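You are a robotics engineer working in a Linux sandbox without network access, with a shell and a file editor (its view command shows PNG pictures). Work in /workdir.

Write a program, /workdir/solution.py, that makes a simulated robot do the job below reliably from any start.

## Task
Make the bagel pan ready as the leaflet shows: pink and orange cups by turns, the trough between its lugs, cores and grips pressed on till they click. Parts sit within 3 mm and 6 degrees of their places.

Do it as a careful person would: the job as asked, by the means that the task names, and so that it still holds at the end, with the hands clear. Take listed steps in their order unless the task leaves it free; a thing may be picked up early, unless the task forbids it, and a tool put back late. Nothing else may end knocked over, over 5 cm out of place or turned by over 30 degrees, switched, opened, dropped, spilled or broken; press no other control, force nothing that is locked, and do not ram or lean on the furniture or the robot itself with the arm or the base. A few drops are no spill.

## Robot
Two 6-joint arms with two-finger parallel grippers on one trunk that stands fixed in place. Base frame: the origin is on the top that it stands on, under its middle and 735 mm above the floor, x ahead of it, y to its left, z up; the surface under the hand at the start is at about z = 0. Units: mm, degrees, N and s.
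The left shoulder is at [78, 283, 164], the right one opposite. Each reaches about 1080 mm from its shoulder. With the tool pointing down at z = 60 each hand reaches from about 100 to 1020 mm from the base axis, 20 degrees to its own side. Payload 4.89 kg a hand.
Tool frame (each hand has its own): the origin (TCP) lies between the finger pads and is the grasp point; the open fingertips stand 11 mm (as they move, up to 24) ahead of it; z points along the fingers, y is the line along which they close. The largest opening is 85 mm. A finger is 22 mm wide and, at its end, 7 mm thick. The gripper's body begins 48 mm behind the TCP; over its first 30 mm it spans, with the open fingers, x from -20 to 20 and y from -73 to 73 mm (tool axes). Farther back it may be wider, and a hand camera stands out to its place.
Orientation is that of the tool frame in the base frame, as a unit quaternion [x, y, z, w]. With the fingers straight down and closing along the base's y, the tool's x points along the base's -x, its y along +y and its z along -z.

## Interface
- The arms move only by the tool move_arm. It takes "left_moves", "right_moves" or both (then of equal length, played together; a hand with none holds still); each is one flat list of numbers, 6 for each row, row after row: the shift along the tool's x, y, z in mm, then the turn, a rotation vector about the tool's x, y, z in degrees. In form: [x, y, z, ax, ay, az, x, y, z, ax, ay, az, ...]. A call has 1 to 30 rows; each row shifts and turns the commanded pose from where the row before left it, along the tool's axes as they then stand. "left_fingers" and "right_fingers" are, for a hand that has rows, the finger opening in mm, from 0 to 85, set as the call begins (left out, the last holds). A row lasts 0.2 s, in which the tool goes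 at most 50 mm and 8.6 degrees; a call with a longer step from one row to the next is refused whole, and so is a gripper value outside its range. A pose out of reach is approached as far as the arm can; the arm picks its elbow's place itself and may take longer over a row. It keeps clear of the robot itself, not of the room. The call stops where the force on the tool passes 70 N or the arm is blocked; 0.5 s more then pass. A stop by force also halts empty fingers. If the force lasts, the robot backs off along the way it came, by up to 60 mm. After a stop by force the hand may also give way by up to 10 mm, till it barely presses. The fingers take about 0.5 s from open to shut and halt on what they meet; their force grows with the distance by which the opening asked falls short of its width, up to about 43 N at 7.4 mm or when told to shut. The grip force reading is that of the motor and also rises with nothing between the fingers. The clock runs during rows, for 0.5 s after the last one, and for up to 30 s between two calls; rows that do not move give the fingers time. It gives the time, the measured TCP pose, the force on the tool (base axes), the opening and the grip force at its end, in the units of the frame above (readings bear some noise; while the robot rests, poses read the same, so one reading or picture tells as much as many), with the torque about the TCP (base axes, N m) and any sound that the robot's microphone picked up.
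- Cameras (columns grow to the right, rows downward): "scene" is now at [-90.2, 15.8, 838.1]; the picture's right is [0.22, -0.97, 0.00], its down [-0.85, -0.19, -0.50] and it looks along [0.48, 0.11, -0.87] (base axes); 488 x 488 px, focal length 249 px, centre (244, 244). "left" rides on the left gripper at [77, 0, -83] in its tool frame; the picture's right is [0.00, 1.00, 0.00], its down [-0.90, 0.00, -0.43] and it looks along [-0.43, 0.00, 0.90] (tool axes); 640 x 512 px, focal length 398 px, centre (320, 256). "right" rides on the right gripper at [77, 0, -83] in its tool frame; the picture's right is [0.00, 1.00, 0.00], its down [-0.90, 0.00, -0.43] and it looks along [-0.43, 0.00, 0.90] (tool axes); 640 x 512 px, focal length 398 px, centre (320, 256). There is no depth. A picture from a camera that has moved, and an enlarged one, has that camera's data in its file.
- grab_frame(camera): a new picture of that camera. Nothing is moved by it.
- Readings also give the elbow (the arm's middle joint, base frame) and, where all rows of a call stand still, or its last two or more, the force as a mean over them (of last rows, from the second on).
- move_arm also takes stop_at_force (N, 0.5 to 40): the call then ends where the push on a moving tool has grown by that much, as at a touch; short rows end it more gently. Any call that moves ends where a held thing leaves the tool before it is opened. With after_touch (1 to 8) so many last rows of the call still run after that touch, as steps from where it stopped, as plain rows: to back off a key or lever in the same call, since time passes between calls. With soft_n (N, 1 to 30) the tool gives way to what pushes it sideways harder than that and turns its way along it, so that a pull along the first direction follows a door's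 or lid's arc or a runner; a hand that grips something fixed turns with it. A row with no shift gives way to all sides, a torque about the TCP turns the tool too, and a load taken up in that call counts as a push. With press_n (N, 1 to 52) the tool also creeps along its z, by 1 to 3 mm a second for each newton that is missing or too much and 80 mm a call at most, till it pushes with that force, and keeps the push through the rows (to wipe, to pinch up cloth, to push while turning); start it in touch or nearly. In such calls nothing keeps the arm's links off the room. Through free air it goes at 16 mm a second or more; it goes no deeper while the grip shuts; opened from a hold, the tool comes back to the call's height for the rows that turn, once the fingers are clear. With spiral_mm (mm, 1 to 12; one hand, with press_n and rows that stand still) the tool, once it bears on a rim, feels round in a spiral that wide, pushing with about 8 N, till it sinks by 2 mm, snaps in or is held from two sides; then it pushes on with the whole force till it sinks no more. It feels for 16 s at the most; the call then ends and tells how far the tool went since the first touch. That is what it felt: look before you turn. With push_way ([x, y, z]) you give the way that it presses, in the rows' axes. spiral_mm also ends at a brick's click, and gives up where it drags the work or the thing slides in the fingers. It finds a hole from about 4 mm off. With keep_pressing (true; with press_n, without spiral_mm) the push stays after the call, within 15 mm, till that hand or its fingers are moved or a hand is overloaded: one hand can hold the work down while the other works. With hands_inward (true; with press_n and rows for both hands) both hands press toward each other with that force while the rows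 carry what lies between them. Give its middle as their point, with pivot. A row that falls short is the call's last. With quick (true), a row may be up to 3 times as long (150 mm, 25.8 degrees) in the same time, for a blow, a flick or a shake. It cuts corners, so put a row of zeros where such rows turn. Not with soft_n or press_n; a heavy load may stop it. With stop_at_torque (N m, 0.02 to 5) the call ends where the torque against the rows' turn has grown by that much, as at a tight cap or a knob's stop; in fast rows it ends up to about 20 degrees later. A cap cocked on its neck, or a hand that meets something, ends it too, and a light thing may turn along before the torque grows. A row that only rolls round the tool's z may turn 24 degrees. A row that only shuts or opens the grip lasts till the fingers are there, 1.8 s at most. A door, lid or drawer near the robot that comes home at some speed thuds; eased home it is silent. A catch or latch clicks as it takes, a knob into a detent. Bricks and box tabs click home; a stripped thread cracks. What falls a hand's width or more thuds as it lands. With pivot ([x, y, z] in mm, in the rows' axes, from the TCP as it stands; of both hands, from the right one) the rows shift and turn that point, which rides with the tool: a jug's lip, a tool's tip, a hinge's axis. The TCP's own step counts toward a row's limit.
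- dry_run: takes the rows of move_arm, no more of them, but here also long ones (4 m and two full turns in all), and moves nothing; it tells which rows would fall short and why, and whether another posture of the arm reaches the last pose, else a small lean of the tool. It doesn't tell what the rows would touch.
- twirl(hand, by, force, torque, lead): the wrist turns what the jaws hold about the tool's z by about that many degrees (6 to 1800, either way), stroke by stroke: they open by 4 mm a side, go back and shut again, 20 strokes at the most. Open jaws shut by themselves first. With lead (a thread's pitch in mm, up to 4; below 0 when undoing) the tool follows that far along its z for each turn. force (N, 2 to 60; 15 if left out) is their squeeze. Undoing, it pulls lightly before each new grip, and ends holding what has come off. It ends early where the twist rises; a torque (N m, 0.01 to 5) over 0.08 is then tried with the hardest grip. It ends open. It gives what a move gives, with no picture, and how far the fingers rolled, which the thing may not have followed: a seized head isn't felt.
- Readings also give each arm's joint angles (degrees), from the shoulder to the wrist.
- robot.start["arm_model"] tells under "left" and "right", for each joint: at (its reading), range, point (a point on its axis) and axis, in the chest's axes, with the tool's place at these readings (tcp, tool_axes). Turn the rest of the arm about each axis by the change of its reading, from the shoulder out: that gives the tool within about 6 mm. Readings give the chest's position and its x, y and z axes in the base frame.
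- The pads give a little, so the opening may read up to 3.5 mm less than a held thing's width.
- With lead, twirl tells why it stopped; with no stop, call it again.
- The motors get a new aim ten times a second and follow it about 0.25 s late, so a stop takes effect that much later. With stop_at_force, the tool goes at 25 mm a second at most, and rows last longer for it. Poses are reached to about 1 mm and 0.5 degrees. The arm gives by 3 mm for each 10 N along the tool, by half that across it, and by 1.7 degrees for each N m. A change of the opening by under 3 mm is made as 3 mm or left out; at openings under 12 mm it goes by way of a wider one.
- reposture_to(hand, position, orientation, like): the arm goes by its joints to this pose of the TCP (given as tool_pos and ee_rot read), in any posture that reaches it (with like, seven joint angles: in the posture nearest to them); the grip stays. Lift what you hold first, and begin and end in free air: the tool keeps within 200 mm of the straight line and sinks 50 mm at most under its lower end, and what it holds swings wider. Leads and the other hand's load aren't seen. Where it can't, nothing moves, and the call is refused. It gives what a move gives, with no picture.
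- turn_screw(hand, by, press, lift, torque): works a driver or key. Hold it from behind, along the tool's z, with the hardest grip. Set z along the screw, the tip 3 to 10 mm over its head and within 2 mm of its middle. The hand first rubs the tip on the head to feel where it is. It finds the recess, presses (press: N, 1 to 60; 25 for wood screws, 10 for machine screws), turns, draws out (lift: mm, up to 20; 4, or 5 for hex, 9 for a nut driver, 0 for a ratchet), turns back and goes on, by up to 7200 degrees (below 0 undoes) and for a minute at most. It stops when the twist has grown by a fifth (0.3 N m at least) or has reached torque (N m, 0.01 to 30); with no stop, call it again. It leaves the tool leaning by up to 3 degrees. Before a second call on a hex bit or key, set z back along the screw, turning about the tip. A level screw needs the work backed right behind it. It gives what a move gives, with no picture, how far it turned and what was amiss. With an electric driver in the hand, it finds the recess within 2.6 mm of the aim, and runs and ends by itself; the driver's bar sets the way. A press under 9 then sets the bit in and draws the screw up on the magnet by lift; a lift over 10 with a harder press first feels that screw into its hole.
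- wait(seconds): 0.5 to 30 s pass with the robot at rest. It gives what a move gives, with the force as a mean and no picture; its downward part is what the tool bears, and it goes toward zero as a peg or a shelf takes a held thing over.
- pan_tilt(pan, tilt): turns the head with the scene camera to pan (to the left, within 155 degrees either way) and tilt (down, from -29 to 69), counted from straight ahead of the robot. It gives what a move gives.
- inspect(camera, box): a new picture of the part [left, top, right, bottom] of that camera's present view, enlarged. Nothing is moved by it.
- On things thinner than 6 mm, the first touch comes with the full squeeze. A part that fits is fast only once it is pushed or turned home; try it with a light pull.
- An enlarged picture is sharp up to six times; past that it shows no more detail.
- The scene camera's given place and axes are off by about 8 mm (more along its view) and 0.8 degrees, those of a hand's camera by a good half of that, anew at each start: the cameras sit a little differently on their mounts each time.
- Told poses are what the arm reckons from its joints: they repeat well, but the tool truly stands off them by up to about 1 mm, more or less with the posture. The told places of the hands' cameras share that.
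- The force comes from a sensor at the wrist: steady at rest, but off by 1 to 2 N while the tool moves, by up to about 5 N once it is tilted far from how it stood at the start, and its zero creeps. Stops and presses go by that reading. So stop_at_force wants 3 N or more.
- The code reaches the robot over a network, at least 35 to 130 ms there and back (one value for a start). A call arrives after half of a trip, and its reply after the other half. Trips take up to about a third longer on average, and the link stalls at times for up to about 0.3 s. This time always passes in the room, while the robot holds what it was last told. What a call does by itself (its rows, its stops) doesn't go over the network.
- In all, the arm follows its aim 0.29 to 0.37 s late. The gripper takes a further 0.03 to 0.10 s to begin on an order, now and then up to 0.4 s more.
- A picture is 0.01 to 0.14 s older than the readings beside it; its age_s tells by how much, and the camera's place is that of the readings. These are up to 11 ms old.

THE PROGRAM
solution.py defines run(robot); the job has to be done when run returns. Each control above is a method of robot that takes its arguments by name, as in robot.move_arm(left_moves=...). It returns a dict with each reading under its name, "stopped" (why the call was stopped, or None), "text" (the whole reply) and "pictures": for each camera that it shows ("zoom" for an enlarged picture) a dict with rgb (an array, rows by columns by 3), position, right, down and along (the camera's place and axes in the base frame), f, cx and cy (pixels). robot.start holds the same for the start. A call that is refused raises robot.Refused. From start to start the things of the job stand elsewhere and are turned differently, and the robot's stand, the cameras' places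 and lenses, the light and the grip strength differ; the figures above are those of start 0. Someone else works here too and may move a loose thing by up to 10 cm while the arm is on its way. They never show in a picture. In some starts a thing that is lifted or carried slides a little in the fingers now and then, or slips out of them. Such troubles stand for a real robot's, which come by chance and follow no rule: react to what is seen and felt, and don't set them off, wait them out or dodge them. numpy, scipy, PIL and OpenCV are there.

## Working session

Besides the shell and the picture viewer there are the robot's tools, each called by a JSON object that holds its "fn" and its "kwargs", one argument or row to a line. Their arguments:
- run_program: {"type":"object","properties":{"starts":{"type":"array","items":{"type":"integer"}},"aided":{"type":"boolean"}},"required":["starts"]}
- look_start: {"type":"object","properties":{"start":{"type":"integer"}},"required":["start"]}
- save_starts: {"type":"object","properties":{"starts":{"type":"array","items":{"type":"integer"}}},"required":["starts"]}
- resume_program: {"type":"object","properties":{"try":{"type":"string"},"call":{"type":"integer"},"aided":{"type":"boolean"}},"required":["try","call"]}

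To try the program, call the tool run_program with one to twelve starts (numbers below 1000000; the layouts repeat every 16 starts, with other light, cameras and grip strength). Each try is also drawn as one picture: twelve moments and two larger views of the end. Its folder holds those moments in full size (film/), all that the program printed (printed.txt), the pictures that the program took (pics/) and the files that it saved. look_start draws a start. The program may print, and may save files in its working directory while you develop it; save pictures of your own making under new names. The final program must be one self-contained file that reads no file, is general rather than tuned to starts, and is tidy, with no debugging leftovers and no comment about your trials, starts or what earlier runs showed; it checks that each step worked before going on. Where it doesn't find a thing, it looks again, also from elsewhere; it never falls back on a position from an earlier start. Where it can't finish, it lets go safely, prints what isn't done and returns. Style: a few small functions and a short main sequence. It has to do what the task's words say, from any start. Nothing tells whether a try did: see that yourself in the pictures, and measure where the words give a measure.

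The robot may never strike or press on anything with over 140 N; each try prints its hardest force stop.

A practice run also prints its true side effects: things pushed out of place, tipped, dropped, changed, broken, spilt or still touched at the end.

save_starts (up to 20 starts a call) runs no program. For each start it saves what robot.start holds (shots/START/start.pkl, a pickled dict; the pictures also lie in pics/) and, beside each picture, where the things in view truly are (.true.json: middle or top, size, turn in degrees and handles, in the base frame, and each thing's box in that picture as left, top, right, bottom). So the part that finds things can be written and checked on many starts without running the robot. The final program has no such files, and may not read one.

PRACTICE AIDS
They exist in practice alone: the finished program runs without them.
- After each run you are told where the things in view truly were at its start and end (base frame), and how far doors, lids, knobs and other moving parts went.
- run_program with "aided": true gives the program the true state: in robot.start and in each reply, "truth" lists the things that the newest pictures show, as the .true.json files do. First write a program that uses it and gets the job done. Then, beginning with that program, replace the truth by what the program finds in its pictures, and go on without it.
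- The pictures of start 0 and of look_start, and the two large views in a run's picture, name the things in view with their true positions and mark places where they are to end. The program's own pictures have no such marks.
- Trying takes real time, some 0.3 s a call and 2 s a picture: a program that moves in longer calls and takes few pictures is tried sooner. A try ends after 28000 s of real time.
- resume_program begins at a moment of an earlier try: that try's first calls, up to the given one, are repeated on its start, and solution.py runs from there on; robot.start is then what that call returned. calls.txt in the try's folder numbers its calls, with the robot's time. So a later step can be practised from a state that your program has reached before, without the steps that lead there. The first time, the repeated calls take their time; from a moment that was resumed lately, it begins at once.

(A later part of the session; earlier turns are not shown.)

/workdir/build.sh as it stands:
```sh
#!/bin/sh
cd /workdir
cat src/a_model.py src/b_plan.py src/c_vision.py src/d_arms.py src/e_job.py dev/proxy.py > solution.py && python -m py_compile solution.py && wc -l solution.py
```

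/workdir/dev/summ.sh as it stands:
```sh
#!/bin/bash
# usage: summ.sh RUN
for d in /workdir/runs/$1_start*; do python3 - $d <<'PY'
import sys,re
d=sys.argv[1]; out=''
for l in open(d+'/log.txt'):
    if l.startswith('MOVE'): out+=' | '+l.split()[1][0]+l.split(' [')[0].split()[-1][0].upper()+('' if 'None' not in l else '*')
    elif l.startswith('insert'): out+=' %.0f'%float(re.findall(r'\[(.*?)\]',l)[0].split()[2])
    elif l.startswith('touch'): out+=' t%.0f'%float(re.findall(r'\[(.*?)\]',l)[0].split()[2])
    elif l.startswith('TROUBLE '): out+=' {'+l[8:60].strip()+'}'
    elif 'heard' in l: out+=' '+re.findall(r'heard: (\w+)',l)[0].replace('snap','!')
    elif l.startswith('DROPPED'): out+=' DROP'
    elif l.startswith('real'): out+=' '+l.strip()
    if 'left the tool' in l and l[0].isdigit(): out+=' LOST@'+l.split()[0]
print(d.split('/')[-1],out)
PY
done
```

```bash
cd /workdir && ./build.sh
```

```text
1533 solution.py
```

{"fn": "run_program", "kwargs": {
  "starts": [98,99,113,114,115,116,122,123,124,125,126,117],
  "aided": true
}}

```text
start 98: the program ran to its end; ended at 772 s after 536 calls; force stops 0; side effects: none; picture: runs/034_start98/film.png
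truly, at the start (base frame, mm): bagel pan middle [235.0, 30.0, 20.0], turned 12.0 degrees; pink ring cup middle [180.0, 229.0, 12.0], turned -83.0 degrees; orange ring cup middle [328.0, 239.0, 12.0], turned -94.0 degrees; pink ring cup middle [358.0, 345.0, 12.0], turned -87.0 degrees; orange ring cup middle [241.0, 367.0, 12.0], turned -101.0 degrees; pink ring cup middle [437.0, 224.0, 12.0], turned -85.0 degrees; orange ring cup middle [525.0, 277.0, 12.0], turned -104.0 degrees; steam trough middle [379.0, -269.0, 12.0], turned -90.0 degrees; handle grip middle [440.0, -208.0, 9.0], turned 161.0 degrees; handle grip middle [536.0, -299.0, 13.0], turned -91.0 degrees; leaflet middle [588.0, 0.0, 133.0], turned -90.0 degrees
truly, at the end (base frame, mm): bagel pan middle [235.0, 29.0, 20.0], turned 12.0 degrees; pink ring cup middle [137.0, 70.0, 16.0], turned -99.0 degrees; orange ring cup middle [224.0, 88.0, 16.0], turned -19.0 degrees; pink ring cup middle [248.0, -30.0, 16.0], turned -144.0 degrees; orange ring cup middle [161.0, -48.0, 16.0], turned -143.0 degrees; pink ring cup middle [310.0, 106.0, 16.0], turned -6.0 degrees; orange ring cup middle [334.0, -12.0, 16.0], turned -87.0 degrees; steam trough middle [235.0, 29.0, 16.0], turned -168.0 degrees; centre core middle [248.0, -30.0, 26.0], turned -95.0 degrees; centre core middle [223.0, 88.0, 26.0], turned -103.0 degrees; centre core middle [137.0, 70.0, 26.0], turned 113.0 degrees; centre core middle [309.0, 106.0, 26.0], turned -111.0 degrees; centre core middle [334.0, -12.0, 26.0], turned -107.0 degrees; centre core middle [161.0, -47.0, 26.0], turned -144.0 degrees; handle grip middle [92.0, 0.0, 35.0], turned -168.0 degrees; handle grip middle [379.0, 59.0, 35.0], turned -169.0 degrees

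start 99: the program ran to its end; ended at 698 s after 492 calls; force stops 0; side effects: none; picture: runs/034_start99/film.png
truly, at the start (base frame, mm): bagel pan middle [238.0, 3.0, 20.0], turned -88.0 degrees; pink ring cup middle [57.0, 247.0, 12.0], turned -102.0 degrees; orange ring cup middle [175.0, 230.0, 12.0], turned 22.0 degrees; pink ring cup middle [250.0, 325.0, 12.0], turned -99.0 degrees; orange ring cup middle [153.0, 329.0, 12.0], turned -85.0 degrees; pink ring cup middle [318.0, 221.0, 12.0], turned -100.0 degrees; orange ring cup middle [376.0, 344.0, 12.0], turned -101.0 degrees; steam trough middle [264.0, -281.0, 12.0], turned -97.0 degrees; centre core middle [-4.0, -84.0, 10.0], turned 80.0 degrees; centre core middle [41.0, -167.0, 10.0], turned 170.0 degrees; handle grip middle [268.0, -181.0, 13.0], turned -106.0 degrees; handle grip middle [442.0, -213.0, 13.0], turned -58.0 degrees; leaflet middle [469.0, 42.0, 133.0], turned -90.0 degrees
truly, at the end (base frame, mm): bagel pan middle [238.0, 3.0, 20.0], turned -88.0 degrees; pink ring cup middle [175.0, 89.0, 16.0], turned -42.0 degrees; orange ring cup middle [295.0, 93.0, 16.0], turned 66.0 degrees; pink ring cup middle [181.0, -87.0, 16.0], turned -84.0 degrees; orange ring cup middle [178.0, 1.0, 16.0], turned -116.0 degrees; pink ring cup middle [299.0, 6.0, 16.0], turned -104.0 degrees; orange ring cup middle [302.0, -82.0, 16.0], turned -57.0 degrees; steam trough middle [238.0, 3.0, 16.0], turned -88.0 degrees; centre core middle [302.0, -82.0, 26.0], turned -145.0 degrees; handle grip middle [233.0, 150.0, 35.0], turned -88.0 degrees; handle grip middle [244.0, -143.0, 35.0], turned 92.0 degrees; leaflet middle [469.0, 42.0, 133.0], turned -90.0 degrees

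start 113: the program ran to its end; ended at 595 s after 420 calls; force stops 0; side effects: none; picture: runs/034_start113/film.png
truly, at the start (base frame, mm): bagel pan middle [327.0, -31.0, 20.0], turned -85.0 degrees; pink ring cup middle [221.0, 185.0, 12.0], turned -72.0 degrees; orange ring cup middle [351.0, 175.0, 12.0], turned -87.0 degrees; pink ring cup middle [410.0, 286.0, 12.0], turned 9.0 degrees; orange ring cup middle [223.0, 305.0, 12.0], turned -104.0 degrees; pink ring cup middle [443.0, 179.0, 12.0], turned -79.0 degrees; orange ring cup middle [550.0, 300.0, 12.0], turned -171.0 degrees; steam trough middle [426.0, -295.0, 12.0], turned -82.0 degrees; centre core middle [174.0, -134.0, 17.0], turned -111.0 degrees; centre core middle [215.0, -313.0, 10.0], turned -34.0 degrees; centre core middle [275.0, -325.0, 17.0], turned -91.0 degrees; centre core middle [272.0, -243.0, 17.0], turned -110.0 degrees; centre core middle [265.0, -380.0, 10.0], turned -5.0 degrees; centre core middle [324.0, -316.0, 17.0], turned -103.0 degrees; handle grip middle [500.0, -290.0, 13.0], turned -84.0 degrees; handle grip middle [534.0, -353.0, 9.0], turned 58.0 degrees
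truly, at the end (base frame, mm): bagel pan middle [327.0, -30.0, 20.0], turned -86.0 degrees; pink ring cup middle [261.0, 53.0, 16.0], turned -89.0 degrees; orange ring cup middle [380.0, 62.0, 16.0], turned -126.0 degrees; pink ring cup middle [274.0, -122.0, 16.0], turned 10.0 degrees; orange ring cup middle [267.0, -34.0, 16.0], turned -107.0 degrees; pink ring cup middle [387.0, -25.0, 16.0], turned -78.0 degrees; orange ring cup middle [394.0, -113.0, 16.0], turned -140.0 degrees; steam trough middle [327.0, -30.0, 16.0], turned -86.0 degrees; centre core middle [394.0, -113.0, 26.0], turned -109.0 degrees; centre core middle [261.0, 53.0, 26.0], turned 114.0 degrees; centre core middle [274.0, -122.0, 26.0], turned -105.0 degrees; centre core middle [380.0, 62.0, 26.0], turned -106.0 degrees; centre core middle [267.0, -35.0, 26.0], turned 81.0 degrees; centre core middle [387.0, -25.0, 26.0], turned -102.0 degrees; handle grip middle [338.0, -176.0, 35.0], turned -86.0 degrees; handle grip middle [316.0, 116.0, 35.0], turned 94.0 degrees

start 114: the program ran to its end; ended at 2190 s after 1479 calls; force stops 0; side effects: none; picture: runs/034_start114/film.png
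truly, at the start (base frame, mm): bagel pan middle [235.0, 30.0, 20.0], turned 12.0 degrees; pink ring cup middle [180.0, 229.0, 12.0], turned -83.0 degrees; orange ring cup middle [328.0, 239.0, 12.0], turned -94.0 degrees; pink ring cup middle [358.0, 345.0, 12.0], turned -87.0 degrees; orange ring cup middle [241.0, 367.0, 12.0], turned -101.0 degrees; pink ring cup middle [437.0, 224.0, 12.0], turned -85.0 degrees; orange ring cup middle [525.0, 277.0, 12.0], turned -104.0 degrees; steam trough middle [379.0, -269.0, 12.0], turned -90.0 degrees; handle grip middle [440.0, -208.0, 9.0], turned 161.0 degrees; handle grip middle [536.0, -299.0, 13.0], turned -91.0 degrees; leaflet middle [588.0, 0.0, 133.0], turned -90.0 degrees
truly, at the end (base frame, mm): bagel pan middle [236.0, 30.0, 20.0], turned 12.0 degrees; pink ring cup middle [138.0, 70.0, 16.0], turned -98.0 degrees; orange ring cup middle [223.0, 88.0, 16.0], turned -142.0 degrees; pink ring cup middle [248.0, -29.0, 16.0], turned -146.0 degrees; orange ring cup middle [162.0, -47.0, 16.0], turned -148.0 degrees; pink ring cup middle [310.0, 107.0, 16.0], turned -6.0 degrees; orange ring cup middle [334.0, -11.0, 16.0], turned -86.0 degrees; steam trough middle [236.0, 29.0, 16.0], turned -168.0 degrees; centre core middle [248.0, -29.0, 26.0], turned -95.0 degrees; centre core middle [223.0, 88.0, 26.0], turned -102.0 degrees; centre core middle [137.0, 70.0, 26.0], turned 114.0 degrees; centre core middle [310.0, 107.0, 26.0], turned -87.0 degrees; centre core middle [334.0, -11.0, 26.0], turned -112.0 degrees; centre core middle [162.0, -47.0, 26.0], turned -144.0 degrees; handle grip middle [379.0, 60.0, 35.0], turned -168.0 degrees; handle grip middle [569.0, -227.0, 13.0], turned -82.0 degrees
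Stopped: no grip is where a hand can take it. Not fitted: 1 x grip.

start 115: the program ran to its end; ended at 811 s after 539 calls; force stops 0; side effects: none; picture: runs/034_start115/film.png
truly, at the start (base frame, mm): bagel pan middle [238.0, 3.0, 20.0], turned -88.0 degrees; pink ring cup middle [57.0, 247.0, 12.0], turned -102.0 degrees; orange ring cup middle [175.0, 230.0, 12.0], turned 22.0 degrees; pink ring cup middle [250.0, 325.0, 12.0], turned -99.0 degrees; orange ring cup middle [153.0, 329.0, 12.0], turned -85.0 degrees; pink ring cup middle [318.0, 221.0, 12.0], turned -100.0 degrees; orange ring cup middle [376.0, 344.0, 12.0], turned -101.0 degrees; steam trough middle [264.0, -281.0, 12.0], turned -97.0 degrees; centre core middle [-4.0, -84.0, 10.0], turned 80.0 degrees; centre core middle [41.0, -167.0, 10.0], turned 170.0 degrees; centre core middle [100.0, -231.0, 17.0], turned -129.0 degrees; centre core middle [148.0, -262.0, 17.0], turned -102.0 degrees; handle grip middle [268.0, -181.0, 13.0], turned -106.0 degrees; handle grip middle [442.0, -213.0, 13.0], turned -58.0 degrees; leaflet middle [469.0, 42.0, 133.0], turned -90.0 degrees
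truly, at the end (base frame, mm): bagel pan middle [239.0, 3.0, 20.0], turned -88.0 degrees; pink ring cup middle [176.0, 89.0, 16.0], turned -55.0 degrees; orange ring cup middle [296.0, 93.0, 16.0], turned 65.0 degrees; pink ring cup middle [183.0, -87.0, 16.0], turned -85.0 degrees; orange ring cup middle [180.0, 1.0, 16.0], turned -113.0 degrees; pink ring cup middle [300.0, 5.0, 16.0], turned -104.0 degrees; orange ring cup middle [302.0, -83.0, 16.0], turned -55.0 degrees; steam trough middle [240.0, 3.0, 16.0], turned -88.0 degrees; centre core middle [179.0, 1.0, 26.0], turned 136.0 degrees; centre core middle [296.0, 93.0, 26.0], turned -65.0 degrees; centre core middle [176.0, 89.0, 26.0], turned -45.0 degrees; centre core middle [302.0, -83.0, 26.0], turned -145.0 degrees; centre core middle [299.0, 5.0, 26.0], turned -114.0 degrees; centre core middle [183.0, -87.0, 26.0], turned 109.0 degrees; handle grip middle [234.0, 149.0, 35.0], turned -88.0 degrees; handle grip middle [245.0, -143.0, 35.0], turned 92.0 degrees

start 116: the program ran to its end; ended at 566 s after 403 calls; force stops 0; side effects: none; picture: runs/034_start116/film.png
truly, at the start (base frame, mm): bagel pan middle [322.0, 64.0, 20.0], turned -80.0 degrees; pink ring cup middle [249.0, 292.0, 12.0], turned -89.0 degrees; orange ring cup middle [341.0, 288.0, 12.0], turned -83.0 degrees; pink ring cup middle [398.0, 390.0, 12.0], turned -90.0 degrees; orange ring cup middle [240.0, 388.0, 12.0], turned -102.0 degrees; pink ring cup middle [458.0, 286.0, 12.0], turned -99.0 degrees; orange ring cup middle [567.0, 386.0, 12.0], turned -94.0 degrees; steam trough middle [416.0, -225.0, 12.0], turned -96.0 degrees; centre core middle [361.0, -128.0, 10.0], turned 8.0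 degrees; centre core middle [285.0, -153.0, 17.0], turned -59.0 degrees; centre core middle [211.0, -211.0, 17.0], turned -104.0 degrees; centre core middle [284.0, -212.0, 17.0], turned -116.0 degrees; centre core middle [476.0, -178.0, 17.0], turned -91.0 degrees; handle grip middle [589.0, -175.0, 13.0], turned -115.0 degrees; handle grip middle [488.0, -280.0, 13.0], turned -63.0 degrees; leaflet middle [610.0, 79.0, 133.0], turned -89.0 degrees
truly, at the end (base frame, mm): bagel pan middle [322.0, 64.0, 20.0], turned -80.0 degrees; pink ring cup middle [247.0, 139.0, 16.0], turned -101.0 degrees; orange ring cup middle [365.0, 161.0, 16.0], turned -92.0 degrees; pink ring cup middle [279.0, -33.0, 16.0], turned -106.0 degrees; orange ring cup middle [263.0, 53.0, 16.0], turned -115.0 degrees; pink ring cup middle [381.0, 75.0, 16.0], turned -87.0 degrees; orange ring cup middle [397.0, -12.0, 16.0], turned -78.0 degrees; steam trough middle [322.0, 64.0, 16.0], turned -80.0 degrees; centre core middle [247.0, 139.0, 26.0], turned 179.0 degrees; centre core middle [365.0, 161.0, 26.0], turned -53.0 degrees; centre core middle [263.0, 53.0, 26.0], turned -101.0 degrees; centre core middle [381.0, 75.0, 26.0], turned -129.0 degrees; centre core middle [397.0, -12.0, 26.0], turned -85.0 degrees; handle grip middle [348.0, -80.0, 35.0], turned -80.0 degrees; handle grip middle [296.0, 208.0, 35.0], turned -80.0 degrees; leaflet middle [610.0, 79.0, 133.0], turned -89.0 degrees

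start 122: the program ran to its end; ended at 533 s after 396 calls; force stops 0; side effects: none; picture: runs/034_start122/film.png
truly, at the start (base frame, mm): bagel pan middle [326.0, 50.0, 20.0], turned -118.0 degrees; pink ring cup middle [240.0, 280.0, 12.0], turned -89.0 degrees; orange ring cup middle [377.0, 279.0, 12.0], turned -94.0 degrees; pink ring cup middle [393.0, 376.0, 12.0], turned -89.0 degrees; orange ring cup middle [254.0, 394.0, 12.0], turned 42.0 degrees; pink ring cup middle [471.0, 290.0, 12.0], turned -87.0 degrees; orange ring cup middle [504.0, 405.0, 12.0], turned -77.0 degrees; steam trough middle [405.0, -227.0, 12.0], turned -91.0 degrees; centre core middle [196.0, -198.0, 17.0], turned -72.0 degrees; centre core middle [260.0, -274.0, 17.0], turned -55.0 degrees; centre core middle [287.0, -228.0, 17.0], turned -66.0 degrees; centre core middle [339.0, -317.0, 10.0], turned -26.0 degrees; handle grip middle [537.0, -209.0, 13.0], turned -110.0 degrees; handle grip middle [411.0, -333.0, 13.0], turned -82.0 degrees; leaflet middle [632.0, 100.0, 133.0], turned -90.0 degrees
truly, at the end (base frame, mm): bagel pan middle [326.0, 51.0, 20.0], turned -119.0 degrees; pink ring cup middle [232.0, 2.0, 16.0], turned -87.0 degrees; orange ring cup middle [337.0, -55.0, 16.0], turned -150.0 degrees; pink ring cup middle [316.0, 157.0, 16.0], turned -90.0 degrees; orange ring cup middle [274.0, 79.0, 16.0], turned 42.0 degrees; pink ring cup middle [379.0, 22.0, 16.0], turned -91.0 degrees; orange ring cup middle [421.0, 99.0, 16.0], turned -132.0 degrees; steam trough middle [327.0, 51.0, 16.0], turned -118.0 degrees; centre core middle [379.0, 22.0, 26.0], turned -107.0 degrees; centre core middle [316.0, 157.0, 26.0],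 turned -70.0 degrees; centre core middle [421.0, 99.0, 26.0], turned -106.0 degrees; handle grip middle [396.0, 179.0, 35.0], turned -118.0 degrees; handle grip middle [257.0, -78.0, 35.0], turned -118.0 degrees; leaflet middle [632.0, 100.0, 133.0], turned -90.0 degrees

start 123: the program ran to its end; ended at 717 s after 508 calls; force stops 0; side effects: none; picture: runs/034_start123/film.png
truly, at the start (base frame, mm): bagel pan middle [200.0, -46.0, 20.0], turned -90.0 degrees; pink ring cup middle [172.0, 178.0, 12.0], turned -114.0 degrees; orange ring cup middle [259.0, 179.0, 12.0], turned -90.0 degrees; pink ring cup middle [289.0, 284.0, 12.0], turned -97.0 degrees; orange ring cup middle [190.0, 305.0, 12.0], turned -65.0 degrees; pink ring cup middle [365.0, 112.0, 12.0], turned -68.0 degrees; orange ring cup middle [381.0, 325.0, 12.0], turned -70.0 degrees; steam trough middle [298.0, -355.0, 12.0], turned -96.0 degrees; centre core middle [68.0, -202.0, 10.0], turned -94.0 degrees; centre core middle [53.0, -273.0, 17.0], turned -113.0 degrees; handle grip middle [415.0, -285.0, 9.0], turned 16.0 degrees; handle grip middle [357.0, -225.0, 13.0], turned -89.0 degrees; leaflet middle [542.0, -5.0, 133.0], turned -89.0 degrees
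truly, at the end (base frame, mm): bagel pan middle [200.0, -45.0, 20.0], turned -90.0 degrees; pink ring cup middle [140.0, 42.0, 16.0], turned -117.0 degrees; orange ring cup middle [259.0, 43.0, 16.0], turned -116.0 degrees; pink ring cup middle [141.0, -134.0, 16.0], turned -84.0 degrees; orange ring cup middle [141.0, -46.0, 16.0], turned -60.0 degrees; pink ring cup middle [261.0, -45.0, 16.0], turned -69.0 degrees; orange ring cup middle [261.0, -133.0, 16.0], turned -22.0 degrees; steam trough middle [200.0, -46.0, 16.0], turned -90.0 degrees; centre core middle [261.0, -133.0, 26.0], turned -118.0 degrees; handle grip middle [199.0, 101.0, 35.0], turned 91.0 degrees; handle grip middle [201.0, -192.0, 35.0], turned -90.0 degrees

start 124: the program ran to its end; ended at 692 s after 461 calls; force stops 0; side effects: none; picture: runs/034_start124/film.png
truly, at the start (base frame, mm): bagel pan middle [215.0, 83.0, 20.0], turned -88.0 degrees; orange ring cup middle [218.0, 286.0, 12.0], turned -99.0 degrees; pink ring cup middle [301.0, 395.0, 12.0], turned -98.0 degrees; orange ring cup middle [191.0, 392.0, 12.0], turned -105.0 degrees; pink ring cup middle [348.0, 293.0, 12.0], turned -89.0 degrees; orange ring cup middle [396.0, 433.0, 12.0], turned 160.0 degrees; steam trough middle [315.0, -203.0, 12.0], turned -96.0 degrees; centre core middle [131.0, -167.0, 10.0], turned -53.0 degrees; centre core middle [139.0, -252.0, 10.0], turned -116.0 degrees; centre core middle [244.0, -329.0, 17.0], turned -115.0 degrees; handle grip middle [481.0, -168.0, 13.0], turned -114.0 degrees; handle grip middle [397.0, -216.0, 13.0], turned -98.0 degrees; leaflet middle [516.0, 116.0, 133.0], turned -89.0 degrees
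truly, at the end (base frame, mm): bagel pan middle [216.0, 83.0, 20.0], turned -88.0 degrees; pink ring cup middle [152.0, 168.0, 16.0], turned -95.0 degrees; orange ring cup middle [271.0, 173.0, 16.0], turned -11.0 degrees; pink ring cup middle [160.0, -8.0, 16.0], turned -83.0 degrees; orange ring cup middle [156.0, 80.0, 16.0], turned -62.0 degrees; pink ring cup middle [276.0, 85.0, 16.0], turned -86.0 degrees; orange ring cup middle [279.0, -3.0, 16.0], turned 131.0 degrees; steam trough middle [215.0, 83.0, 16.0], turned -88.0 degrees; centre core middle [156.0, 80.0, 26.0], turned 176.0 degrees; centre core middle [152.0, 168.0, 26.0], turned -118.0 degrees; centre core middle [272.0, 173.0, 26.0], turned -143.0 degrees; centre core middle [279.0, -3.0, 26.0], turned -93.0 degrees; centre core middle [276.0, 85.0, 26.0], turned -81.0 degrees; centre core middle [159.0, -8.0, 26.0], turned -111.0 degrees; handle grip middle [222.0, -64.0, 35.0], turned -87.0 degrees; handle grip middle [210.0, 229.0, 35.0], turned 92.0 degrees

start 125: the program ran to its end; ended at 530 s after 366 calls; force stops 0; side effects: none; picture: runs/034_start125/film.png
truly, at the start (base frame, mm): bagel pan middle [322.0, 104.0, 20.0], turned 54.0 degrees; pink ring cup middle [227.0, 332.0, 12.0], turned -91.0 degrees; orange ring cup middle [345.0, 342.0, 12.0], turned -94.0 degrees; pink ring cup middle [390.0, 442.0, 12.0], turned -82.0 degrees; orange ring cup middle [214.0, 450.0, 12.0], turned -66.0 degrees; pink ring cup middle [467.0, 336.0, 12.0], turned -88.0 degrees; orange ring cup middle [579.0, 430.0, 12.0], turned -123.0 degrees; steam trough middle [416.0, -164.0, 12.0], turned -110.0 degrees; centre core middle [215.0, -104.0, 17.0], turned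 -107.0 degrees; centre core middle [165.0, -119.0, 17.0], turned -58.0 degrees; centre core middle [288.0, -217.0, 17.0], turned -107.0 degrees; centre core middle [300.0, -135.0, 17.0], turned -99.0 degrees; centre core middle [352.0, -115.0, 17.0], turned -71.0 degrees; centre core middle [247.0, -164.0, 10.0], turned 12.0 degrees; handle grip middle [501.0, -155.0, 13.0], turned -99.0 degrees; handle grip middle [444.0, -272.0, 13.0], turned -111.0 degrees
truly, at the end (base frame, mm): bagel pan middle [321.0, 104.0, 20.0], turned 54.0 degrees; pink ring cup middle [221.0, 67.0, 16.0], turned -93.0 degrees; orange ring cup middle [319.0, -3.0, 16.0], turned -108.0 degrees; pink ring cup middle [323.0, 210.0, 16.0], turned -83.0 degrees; orange ring cup middle [272.0, 139.0, 16.0], turned -67.0 degrees; pink ring cup middle [370.0, 68.0, 16.0], turned -107.0 degrees; orange ring cup middle [421.0, 140.0, 16.0], turned -139.0 degrees; steam trough middle [321.0, 103.0, 16.0], turned -126.0 degrees; centre core middle [324.0, 210.0, 26.0], turned -151.0 degrees; centre core middle [319.0, -3.0, 26.0], turned -65.0 degrees; centre core middle [272.0, 138.0, 26.0], turned -105.0 degrees; centre core middle [421.0, 140.0, 26.0], turned -74.0 degrees; handle grip middle [407.0, 223.0, 35.0], turned -126.0 degrees; handle grip middle [236.0, -16.0, 35.0], turned -126.0 degrees; leaflet middle [634.0, 108.0, 133.0], turned -94.0 degrees

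start 126: the program ran to its end; ended at 567 s after 384 calls; force stops 0; side effects: none; picture: runs/034_start126/film.png
truly, at the start (base frame, mm): bagel pan middle [330.0, -56.0, 20.0], turned -124.0 degrees; pink ring cup middle [275.0, 175.0, 12.0], turned -93.0 degrees; orange ring cup middle [356.0, 174.0, 12.0], turned 91.0 degrees; pink ring cup middle [406.0, 305.0, 12.0], turned -83.0 degrees; orange ring cup middle [184.0, 223.0, 12.0], turned -109.0 degrees; pink ring cup middle [466.0, 187.0, 12.0], turned -83.0 degrees; orange ring cup middle [550.0, 293.0, 12.0], turned -120.0 degrees; steam trough middle [420.0, -344.0, 12.0], turned -92.0 degrees; handle grip middle [499.0, -283.0, 13.0], turned -95.0 degrees; handle grip middle [503.0, -380.0, 9.0], turned -146.0 degrees; leaflet middle [623.0, -21.0, 133.0], turned -91.0 degrees
truly, at the end (base frame, mm): bagel pan middle [331.0, -56.0, 20.0], turned -124.0 degrees; pink ring cup middle [232.0, -96.0, 16.0], turned -109.0 degrees; orange ring cup middle [332.0, -162.0, 16.0], turned 79.0 degrees; pink ring cup middle [329.0, 51.0, 16.0], turned -84.0 degrees; orange ring cup middle [281.0, -22.0, 16.0], turned -108.0 degrees; pink ring cup middle [380.0, -89.0, 16.0], turned -98.0 degrees; orange ring cup middle [429.0, -15.0, 16.0], turned -116.0 degrees; steam trough middle [331.0, -55.0, 16.0], turned -124.0 degrees; centre core middle [330.0, 51.0, 26.0], turned -126.0 degrees; centre core middle [332.0, -162.0, 26.0], turned -122.0 degrees; centre core middle [381.0, -89.0, 26.0], turned -61.0 degrees; handle grip middle [412.0, 66.0, 35.0], turned -124.0 degrees; handle grip middle [249.0, -177.0, 35.0], turned 56.0 degrees

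start 117: the program ran to its end; ended at 533 s after 373 calls; force stops 0; side effects: none; picture: runs/034_start117/film.png
truly, at the start (base frame, mm): bagel pan middle [277.0, -45.0, 20.0], turned -86.0 degrees; pink ring cup middle [198.0, 171.0, 12.0], turned -63.0 degrees; orange ring cup middle [334.0, 187.0, 12.0], turned -101.0 degrees; pink ring cup middle [354.0, 304.0, 12.0], turned -72.0 degrees; orange ring cup middle [257.0, 305.0, 12.0], turned -115.0 degrees; pink ring cup middle [425.0, 184.0, 12.0], turned 73.0 degrees; orange ring cup middle [453.0, 291.0, 12.0], turned -71.0 degrees; steam trough middle [367.0, -366.0, 12.0], turned -72.0 degrees; centre core middle [352.0, -253.0, 10.0], turned 76.0 degrees; centre core middle [225.0, -429.0, 17.0], turned -78.0 degrees; handle grip middle [479.0, -296.0, 13.0], turned -96.0 degrees; handle grip middle [479.0, -363.0, 13.0], turned -116.0 degrees; leaflet middle [592.0, -27.0, 133.0], turned -89.0 degrees
truly, at the end (base frame, mm): bagel pan middle [276.0, -46.0, 20.0], turned -85.0 degrees; pink ring cup middle [209.0, 38.0, 16.0], turned -74.0 degrees; orange ring cup middle [329.0, 47.0, 16.0], turned -118.0 degrees; pink ring cup middle [224.0, -138.0, 16.0], turned -73.0 degrees; orange ring cup middle [216.0, -50.0, 16.0], turned -86.0 degrees; pink ring cup middle [336.0, -41.0, 16.0], turned 72.0 degrees; orange ring cup middle [343.0, -128.0, 16.0], turned -43.0 degrees; steam trough middle [276.0, -46.0, 16.0], turned -86.0 degrees; centre core middle [343.0, -128.0, 26.0], turned -79.0 degrees; centre core middle [210.0, 37.0, 26.0], turned -82.0 degrees; handle grip middle [288.0, -192.0, 35.0], turned -85.0 degrees; handle grip middle [265.0, 101.0, 35.0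], turned -86.0 degrees
```

```bash
cd /workdir; dev/summ.sh 034 | cut -c1-420; grep -E "^MOVE grip|look.*handle grip|TROUBLE" runs/034_start114/log.txt | sed -E "s/ +/ /g; s/\[ /[/g" | cut -c1-170 | head -34
```

```text
034_start113  | tR 0 | pL {the pink cup is not where it was} | pL 18 | pL 18 | pL 17 | oL 18 | oL 17 | oL 17 | cR ! -0 | cR ! -0 | cR ! 0 | cR ! 0 | cR* | cR ! 0 | cR* | cR ! -0 | gR ! -0 | gR* {the grip has to be taken another way} | gR* | gR ! -0 real 1022 cpu 35
034_start114  | tR 0 | pL 19 | pL 18 | pL 17 | oL 19 17 | oL 17 | oL 18 | cR ! 0 | cR ! 0 | cR ! 0 | cR ! -0 | cR ! -0 | cR* | cR ! 0 | gR {the fingers did not get hold of the grip} {the arm fell short} | gR* | gL* | gR ! -0 {no grip is where a hand can take it} {no grip is where a hand can take it} {no grip is where a hand can take it} {no grip is where a hand can take it} {no grip is where a hand can take it} {no g
034_start115  | tR LOST@61 {a part could not be carried to its place} | tR 0 | pL 17 | pL 17 | pL 17 | oL 18 | oL 17 | oL* {a place on the table is no longer free} | oL 18 | cR ! -0 | cR ! -0 | cR* | cR 13 11 14 12 ! -0 | cR* | cR ! -0 | cR* | cR* | cR ! 0 | cR* | cR* | cR* | cR ! 1 | gR ! 2 | gR ! -0 real 1296 cpu 46
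034_start116  | tR {the fingers did not get hold of the trough} | tR 0 | pL 17 | pL 18 | pL 18 | oL 18 | oL 17 | oL 18 | cR ! 0 | cR ! 0 | cR ! 0 | cR ! -0 | cR ! 0 | cR* | cR* | cR ! 0 | gR ! -1 | gR ! -0 real 975 cpu 33
034_start117  | tR -0 | pL 17 | pL 18 | pL 17 | oL 18 | oL 17 | oL 17 | cR ! 0 | cR ! 0 | cR ! -0 | cR ! 0 | cR ! -0 | cR* | cR 16 16 ! 4 | gR ! 0 | gR ! -0 real 986 cpu 29
034_start122  | tR 7 7 0 | pL 17 | pL 17 | pL 18 | oL 17 | oL 18 | oL 17 | cR ! -0 | cR ! 0 | cR ! 0 | cR ! 0 | cR ! 0 | cR* {the core has to be taken another way} | cR* | cR* | cR ! 0 | gR ! -0 | gR ! -0 real 976 cpu 30
034_start123  | tR 7 7 0 | pL 17 | pL 18 | pL 17 | oL LOST@141 {the orange cup has slid in the fingers, or something} | oL 18 | oL 17 | oL 17 | cR ! -4 | cR ! 0 | cR ! -3 | cR ! -0 | cR* | cR* | cR ! 1 | cR* | cR* | cR ! 2 | gR ! -0 | gL* | gR ! 0 real 1174 cpu 43
034_start124  | tR 0 | pL 18 | pL 17 | pL* | pL {the pink cup has slid in the fingers, or something i} | pL 17 | oL 18 | oL 17 | oL 17 | cR ! 0 | cR ! 0 | cR ! 0 | cR ! -0 | cR* | cR* | cR ! 0 | cR* | cR* | cR ! 2 | gR ! -0 | gL ! 0 real 1135 cpu 38
034_start125  | tR 0 | pL 18 | pL 17 | pL 17 | oL 17 | oL 18 | oL 17 | cR ! 0 | cR ! 1 | cR ! 0 | cR ! 0 | cR ! 0 | cR* | cR ! 0 | gR ! -0 | gR ! 0 real 930 cpu 28
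034_start126  | tR -0 | pL 17 | pL 17 | pL 17 | oL 17 | oL 17 | oL 17 | cR ! 0 | cR ! 0 | cR ! 0 | cR ! 0 | cR ! 0 | cR ! -0 | gR ! 2 | gR* | gR* | gR ! -0 real 1008 cpu 30
034_start98  | tR 6 7 7 0 | pL 19 | pL 18 | pL 17 | oL 18 | oL 18 | oL 17 | cR ! 0 | cR ! 1 | cR ! 0 | cR ! 0 | cR ! 0 | cR* {the fingers did not get hold of the core} | cR* {the fingers did not get hold of the core} | cR* | cR* | cR ! 0 | gR ! 0 | gR* | gL* | gR* | gL ! 0 real 1257 cpu 47
034_start99  | tR 0 | pL 18 | pL 17 | pL 17 | oL 18 | oL 18 | oL* | oL 17 | cR ! 0 | cR ! -3 | cR* | cR ! -2 | cR* | cR ! 0 | cR* | cR* | cR ! 0 {no core is where a hand can take it} | cR* | cR* | cR ! 0 | gR ! 0 | gR ! -0 real 1161 cpu 44
MOVE grip right [536.78 -299.21 13. -92. 0. ] [536.78 -299.21 34.17 -2. 0. ] -> [379.42 59.5 35. 191.74 0. ] [379.42 59.5 56.17 -78.26 0. ] (0, 146.5, 22, 90) 40
329 look right [536.46 -299.45 88.36 -1.98 0.07] handle grip [536.0, -299.0, 13.0] yaw -91.0 tilt 0 rel [-0.57 1.01 75.8 ]
336 look right [536.22 -298.74 88.36 -1.44 -0.04] handle grip [569.0, -227.0, 13.0] yaw -82.0 tilt 0 rel [-31.18 72.33 75.64]
TROUBLE the fingers did not get hold of the grip
342 look right [498.6 -233.24 229.57 120.02 24.99] handle grip [569.0, -227.0, 13.0] yaw -82.0 tilt 0 rel [-64.16 -64.96 208.81]
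345 look right [480.32 -266.57 140.35 149.91 25.01] handle grip [440.0, -208.0, 9.0] yaw 161.0 tilt 90 rel [-114.26 -30.79 91.78]
348 look right [467.89 -334.44 229.57 60.07 24.97] handle grip [440.0, -208.0, 9.0] yaw 161.0 tilt 90 rel [-179.75 87.47 159.71]
357 look right [506.37 -196.22 229.21 134.97 25.08] handle grip [569.0, -227.0, 13.0] yaw -82.0 tilt 0 rel [-31.76 -22.44 223.32]
360 look right [267.95 -454.17 229.45 59.99 25.03] handle grip [440.0, -208.0, 9.0] yaw 161.0 tilt 90 rel [-363.74 -26.67 72.81]
TROUBLE the arm fell short
373 look right [498.48 -233.18 229.48 120.04 25.06] handle grip [569.0, -227.0, 13.0] yaw -82.0 tilt 0 rel [-64.62 -64.18 208.73]
376 look right [480.14 -266.54 140.2 150.06 25.02] handle grip [440.0, -208.0, 9.0] yaw 161.0 tilt 90 rel [-113.42 -30.99 91.72]
379 look right [392.08 -334.47 229.45 120.04 25.03] handle grip [440.0, -208.0, 9.0] yaw 161.0 tilt 90 rel [-170.61 -105.39 163.2 ]
388 look right [506.49 -196.46 229.54 134.98 24.94] handle grip [569.0, -227.0, 13.0] yaw -82.0 tilt 0 rel [-31.1 -22.98 224.19]
391 look right [229.94 -444.16 229.45 90.04 24.98] handle grip [440.0, -208.0, 9.0] yaw 161.0 tilt 90 rel [-306.03 -211.22 100.24]
400 look right [522.05 -454.41 229.87 120. 25.05] handle grip [569.0, -227.0, 13.0] yaw -82.0 tilt 0 rel [-249.45 -154.14 123.71]
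MOVE grip right [440.55 -207.86 9. -19.17 90. ] [440.55 -207.86 21.36 -19.17 0. ] -> [345. -200. 9. 0. 90.] [345. -200. 21.36 0. 0. ] None 19
442 look right [440.38 -207.63 75.4 -19.12 0.07] handle grip [440.0, -208.0, 9.0] yaw 161.0 tilt 90 rel [-0.58 -0.94 66.5 ]
450 look right [345.33 -200.03 75.89 0. -0.07] handle grip [345.0, -200.0, 62.0] yaw -111.0 tilt 90 rel [0.25 0.05 13.4 ]
455 look right [345.85 -199.69 75.92 0. -0.23] handle grip [346.0, -200.0, 9.0] yaw -180.0 tilt 90 rel [-0.23 0.34 67.4 ]
458 look right [402.45 -142.48 229.51 120.04 25.03] handle grip [346.0, -200.0, 9.0] yaw -180.0 tilt 90 rel [-74.14 77.27 208.88]
461 look right [407.86 -151.9 140.11 120.04 25.03] handle grip [346.0, -200.0, 9.0] yaw -180.0 tilt 90 rel [-45.98 77.29 123.01]
464 look right [392.17 -334.29 229.54 120.04 25.03] handle grip [346.0, -200.0, 9.0] yaw -180.0 tilt 90 rel [-219.44 -27.54 140.77]
473 look right [506.58 -196.55 229.6 135.03 24.99] handle grip [569.0, -227.0, 13.0] yaw -82.0 tilt 0 rel [-32.22 -22.19 224.18]
476 look right [229.76 -444.13 229.45 89.98 25.07] handle grip [346.0, -200.0, 9.0] yaw -180.0 tilt 90 rel [-314.54 -116.17 95.56]
485 look right [522.02 -454.29 229.63 120.02 24.93] handle grip [569.0, -227.0, 13.0] yaw -82.0 tilt 0 rel [-247.76 -154.46 124.59]
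MOVE grip left [346.1 -199.97 9. 0.1 90. ] [355.28 -199.95 24.4 -179.9 -30. ] -> [420. -100. 13. 60. 0.] [412.3 -113.34 22.18 -120. 60. ] None 106
524 look left [355.1 -199.2 76.5 -179.81 -30.02] handle grip [346.0, -200.0, 9.0] yaw -180.0 tilt 90 rel [25.88 0.97 63. ]
532 look left [412.35 -113.54 75.59 -120.08 60.03] handle grip [421.0, -100.0, 67.0] yaw -120.0 tilt 0 rel [0.75 0.33 17.95]
537 look left [412.63 -113.74 75.71 -120.25 60.02] handle grip [421.0, -100.0, 13.0] yaw -120.0 tilt 0 rel [-46.28 0.3 45.06]
545 look right [312.95 -143.27 140.26 119.96 25.05] handle grip [421.0, -100.0, 13.0] yaw -120.0 tilt 0 rel [-39.29 -115.57 121.93]
548 look right [392.05 -334.47 229.42 119.96 25. ] handle grip [569.0, -227.0, 13.0] yaw -82.0 tilt 0 rel [-95.77 -207.48 193.59]
557 look right [506.37 -196.61 229.3 134.95 24.91] handle grip [569.0, -227.0, 13.0] yaw -82.0 tilt 0 rel [-30.43 -23.82 223.47]
560 look right [229.88 -444.1 229.3 89.99 24.97] handle grip [421.0, -100.0, 13.0] yaw -120.0 tilt 0 rel [-402.97 -190.28 51.75]
```

```bash
cd /workdir; ls; wc -l src/*; cat build.sh final.sh; cat src/d_arms.py
```

```text
__pycache__
build.sh
dev
final.sh
mont.py
pics
runs
shots
show_truth.py
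solution.py
src
src_bak_028
src_bak_031
start0
  302 src/a_model.py
  285 src/b_plan.py
  395 src/c_vision.py
  136 src/d_arms.py
  356 src/e_job.py
 1474 total
#!/bin/sh
cd /workdir
cat src/a_model.py src/b_plan.py src/c_vision.py src/d_arms.py src/e_job.py dev/proxy.py > solution.py && python -m py_compile solution.py && wc -l solution.py
#!/bin/sh
cd /workdir
cat src/a_model.py src/b_plan.py src/c_vision.py src/d_arms.py src/e_job.py > solution.py

# ---------------------------------------------------------------- moving

STILL = [0.0] * 6


class Arms:
    """Moves the hands and keeps track of the poses that they were told."""

    def __init__(self, robot, scene):
        self.robot, self.scene, self.reading = robot, scene, robot.start
        self.clicks, self.woods = 0, {}
        self.told = {hand: self.measured(hand) for hand in SIDE}
        self.mounts = {hand: told_mount(robot.start["pictures"][hand], self.told[hand][0]) for hand in SIDE}

    def measured(self, hand):
        return (np.array(self.reading[hand + "_tool_pos"], float),
                Rotation.from_quat(self.reading[hand + "_ee_rot"]).as_matrix())

    def pose(self, hand):
        position, tool = self.told[hand]
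        yaw, pitch = np.degrees(np.arctan2([-tool[0, 1], tool[2, 0]], [tool[1, 1], -tool[2, 2]]))
        return unwound(hand, np.array([*position, yaw, pitch]))

    def opening(self, hand):
        return self.reading[hand + "_gripper_width"]

    def holds(self, hand):
        return self.opening(hand) > 8 and self.reading[hand + "_gripper_force"] > 1.5

    def rows(self, hand, poses):
        (position, tool), rows = self.told[hand], []
        for pose in poses:
            turn = Rotation.from_matrix(tool.T @ tool_axes(pose)).as_rotvec(degrees=True)
            rows.append([*map(float, (pose[:3] - position) @ tool), *map(float, turn)])
            position, tool = pose[:3], tool_axes(pose)
        return rows

    def path(self, hand, waypoints, step, turn):
        corners = [self.pose(hand), *waypoints]
        return np.vstack([line(a, b, step, turn)[1:] for a, b in zip(corners, corners[1:])])

    def can_follow(self, hand, waypoints):
        """Asks the robot whether the arm gets through these waypoints."""
        path = next(p for p in (self.path(hand, waypoints, 50 * k, 15 * k) for k in (1, 1.5, 2, 3, 6)) if len(p) <= 30)
        try:
            return "fall short" not in self.robot.dry_run(**{hand + "_moves": sum(self.rows(hand, path), [])})["text"]
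        except self.robot.Refused:
            return False

    def play(self, hand, rows, fingers=None, **options):
        if fingers is not None:
            options[hand + "_fingers"] = float(fingers)
        try:
            self.reading = self.robot.move_arm(**{hand + "_moves": sum(rows, [])}, **options)
        except self.robot.Refused as refusal:
            raise Trouble(f"a move was refused: {refusal}") from refusal
        self.clicks += any(sound in self.reading["text"].partition("heard")[2] for sound in ("snap", "click"))
        return self.reading["stopped"]

    def follow(self, hand, waypoints, fingers=None, step=40.0, **options):
        """Goes through the waypoints; tells why it stopped short, if it did."""
        path = self.path(hand, waypoints, step, 7.5)
        rows = self.rows(hand, path) + [STILL]
        for first in range(0, len(rows), 30):
            if self.play(hand, rows[first:first + 30], fingers, **options):
                self.told[hand] = self.measured(hand)
                return self.reading["stopped"]
        position, tool = self.measured(hand)
        miss = position - path[-1, :3]
        twist = Rotation.from_matrix(tool_axes(path[-1]).T @ tool).as_rotvec()
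        trust = 1.0 if np.linalg.norm(miss) > 2 or np.linalg.norm(twist) > 0.02 else 0.3
        self.told[hand] = (path[-1, :3] + trust * miss,
                           tool_axes(path[-1]) @ Rotation.from_rotvec(trust * twist).as_matrix())
        return "the arm fell short" if np.linalg.norm(miss) > 8 else None

    def go(self, hand, waypoints, fingers=None, **options):
        """Goes through the waypoints; if the arm meets something, it backs off and shuns that pose."""
        path = np.vstack([self.pose(hand), self.path(hand, waypoints, 20, 7.5)])
        stopped = self.follow(hand, waypoints, fingers, **options)
        if stopped and "left the tool" not in stopped:
            self.scene.blocked.append((hand, self.pose(hand)))
            self.follow(hand, path[np.argmin(length(path, self.pose(hand)))::-1][:5], step=20.0)
        if stopped:
            raise Trouble(stopped)

    def lower(self, hand, pose, force, step=3.0):
        """Feels its way to a pose; tells whether it met something first."""
        return bool(self.follow(hand, [pose], step=step, stop_at_force=force))

    def set_fingers(self, hand, opening):
        for _ in range(3):
            before = self.opening(hand)
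            self.play(hand, [STILL] * 3, opening)
            if abs(self.opening(hand) - opening) < 1.5 or abs(self.opening(hand) - before) < 1:
                break

    def lift(self, hand, height):
        if height > self.pose(hand)[2]:
            self.follow(hand, [raised(self.pose(hand), height - self.pose(hand)[2])], step=20.0)

    def find_route(self, hand, goal, balls, then=()):
        """A clear way to the goal that the arm can follow, and on through the waypoints then; or None."""
        other = OTHER[hand]
        if length(self.pose(other), PARKED[other]) > 20:
            self.go(other, self.first_route(other, PARKED[other], hand_balls(85)) or [PARKED[other]], 85)
        return self.first_route(hand, goal, balls, then)

    def first_route(self, hand, goal, balls, then=()):
        for _, route in zip(range(4), routes(self.scene, hand, self.pose(hand), goal, balls)):
            if self.can_follow(hand, [*route, *then]):
                return route
        return None

    def travel(self, hand, goals, grasp=None):
        """Takes the hand, open or with a grasp, to the first of these poses that it can; tells whether it did."""
        for goal in goals[:4]:
            route = self.find_route(hand, goal, grasp.balls() if grasp else hand_balls(85))
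            if route:
                self.go(hand, route, None if grasp else 85)
                return True
        return False

    def look(self, hand, grasp=None):
        """A picture from a hand's camera, without the robot, the leaflet and what the hand holds."""
        shot = self.robot.grab_frame(camera=hand)["pictures"][hand]
        screens = [all_balls(h, self.pose(h), self.opening(h)) for h in (hand, OTHER[hand])]
        picture = Picture(shot, self.measured(hand)[0], self.mounts[hand], np.vstack([*screens, POLE]),
                          self.woods.get(hand))
        self.woods.setdefault(hand, picture.wood)
        if self.scene.leaflet is not None:
            picture.screen(leaflet_outline(self.scene.leaflet), 12)
        if grasp:
            picture.screen(grasp.outline(self.pose(hand)), 5)
        return picture
```

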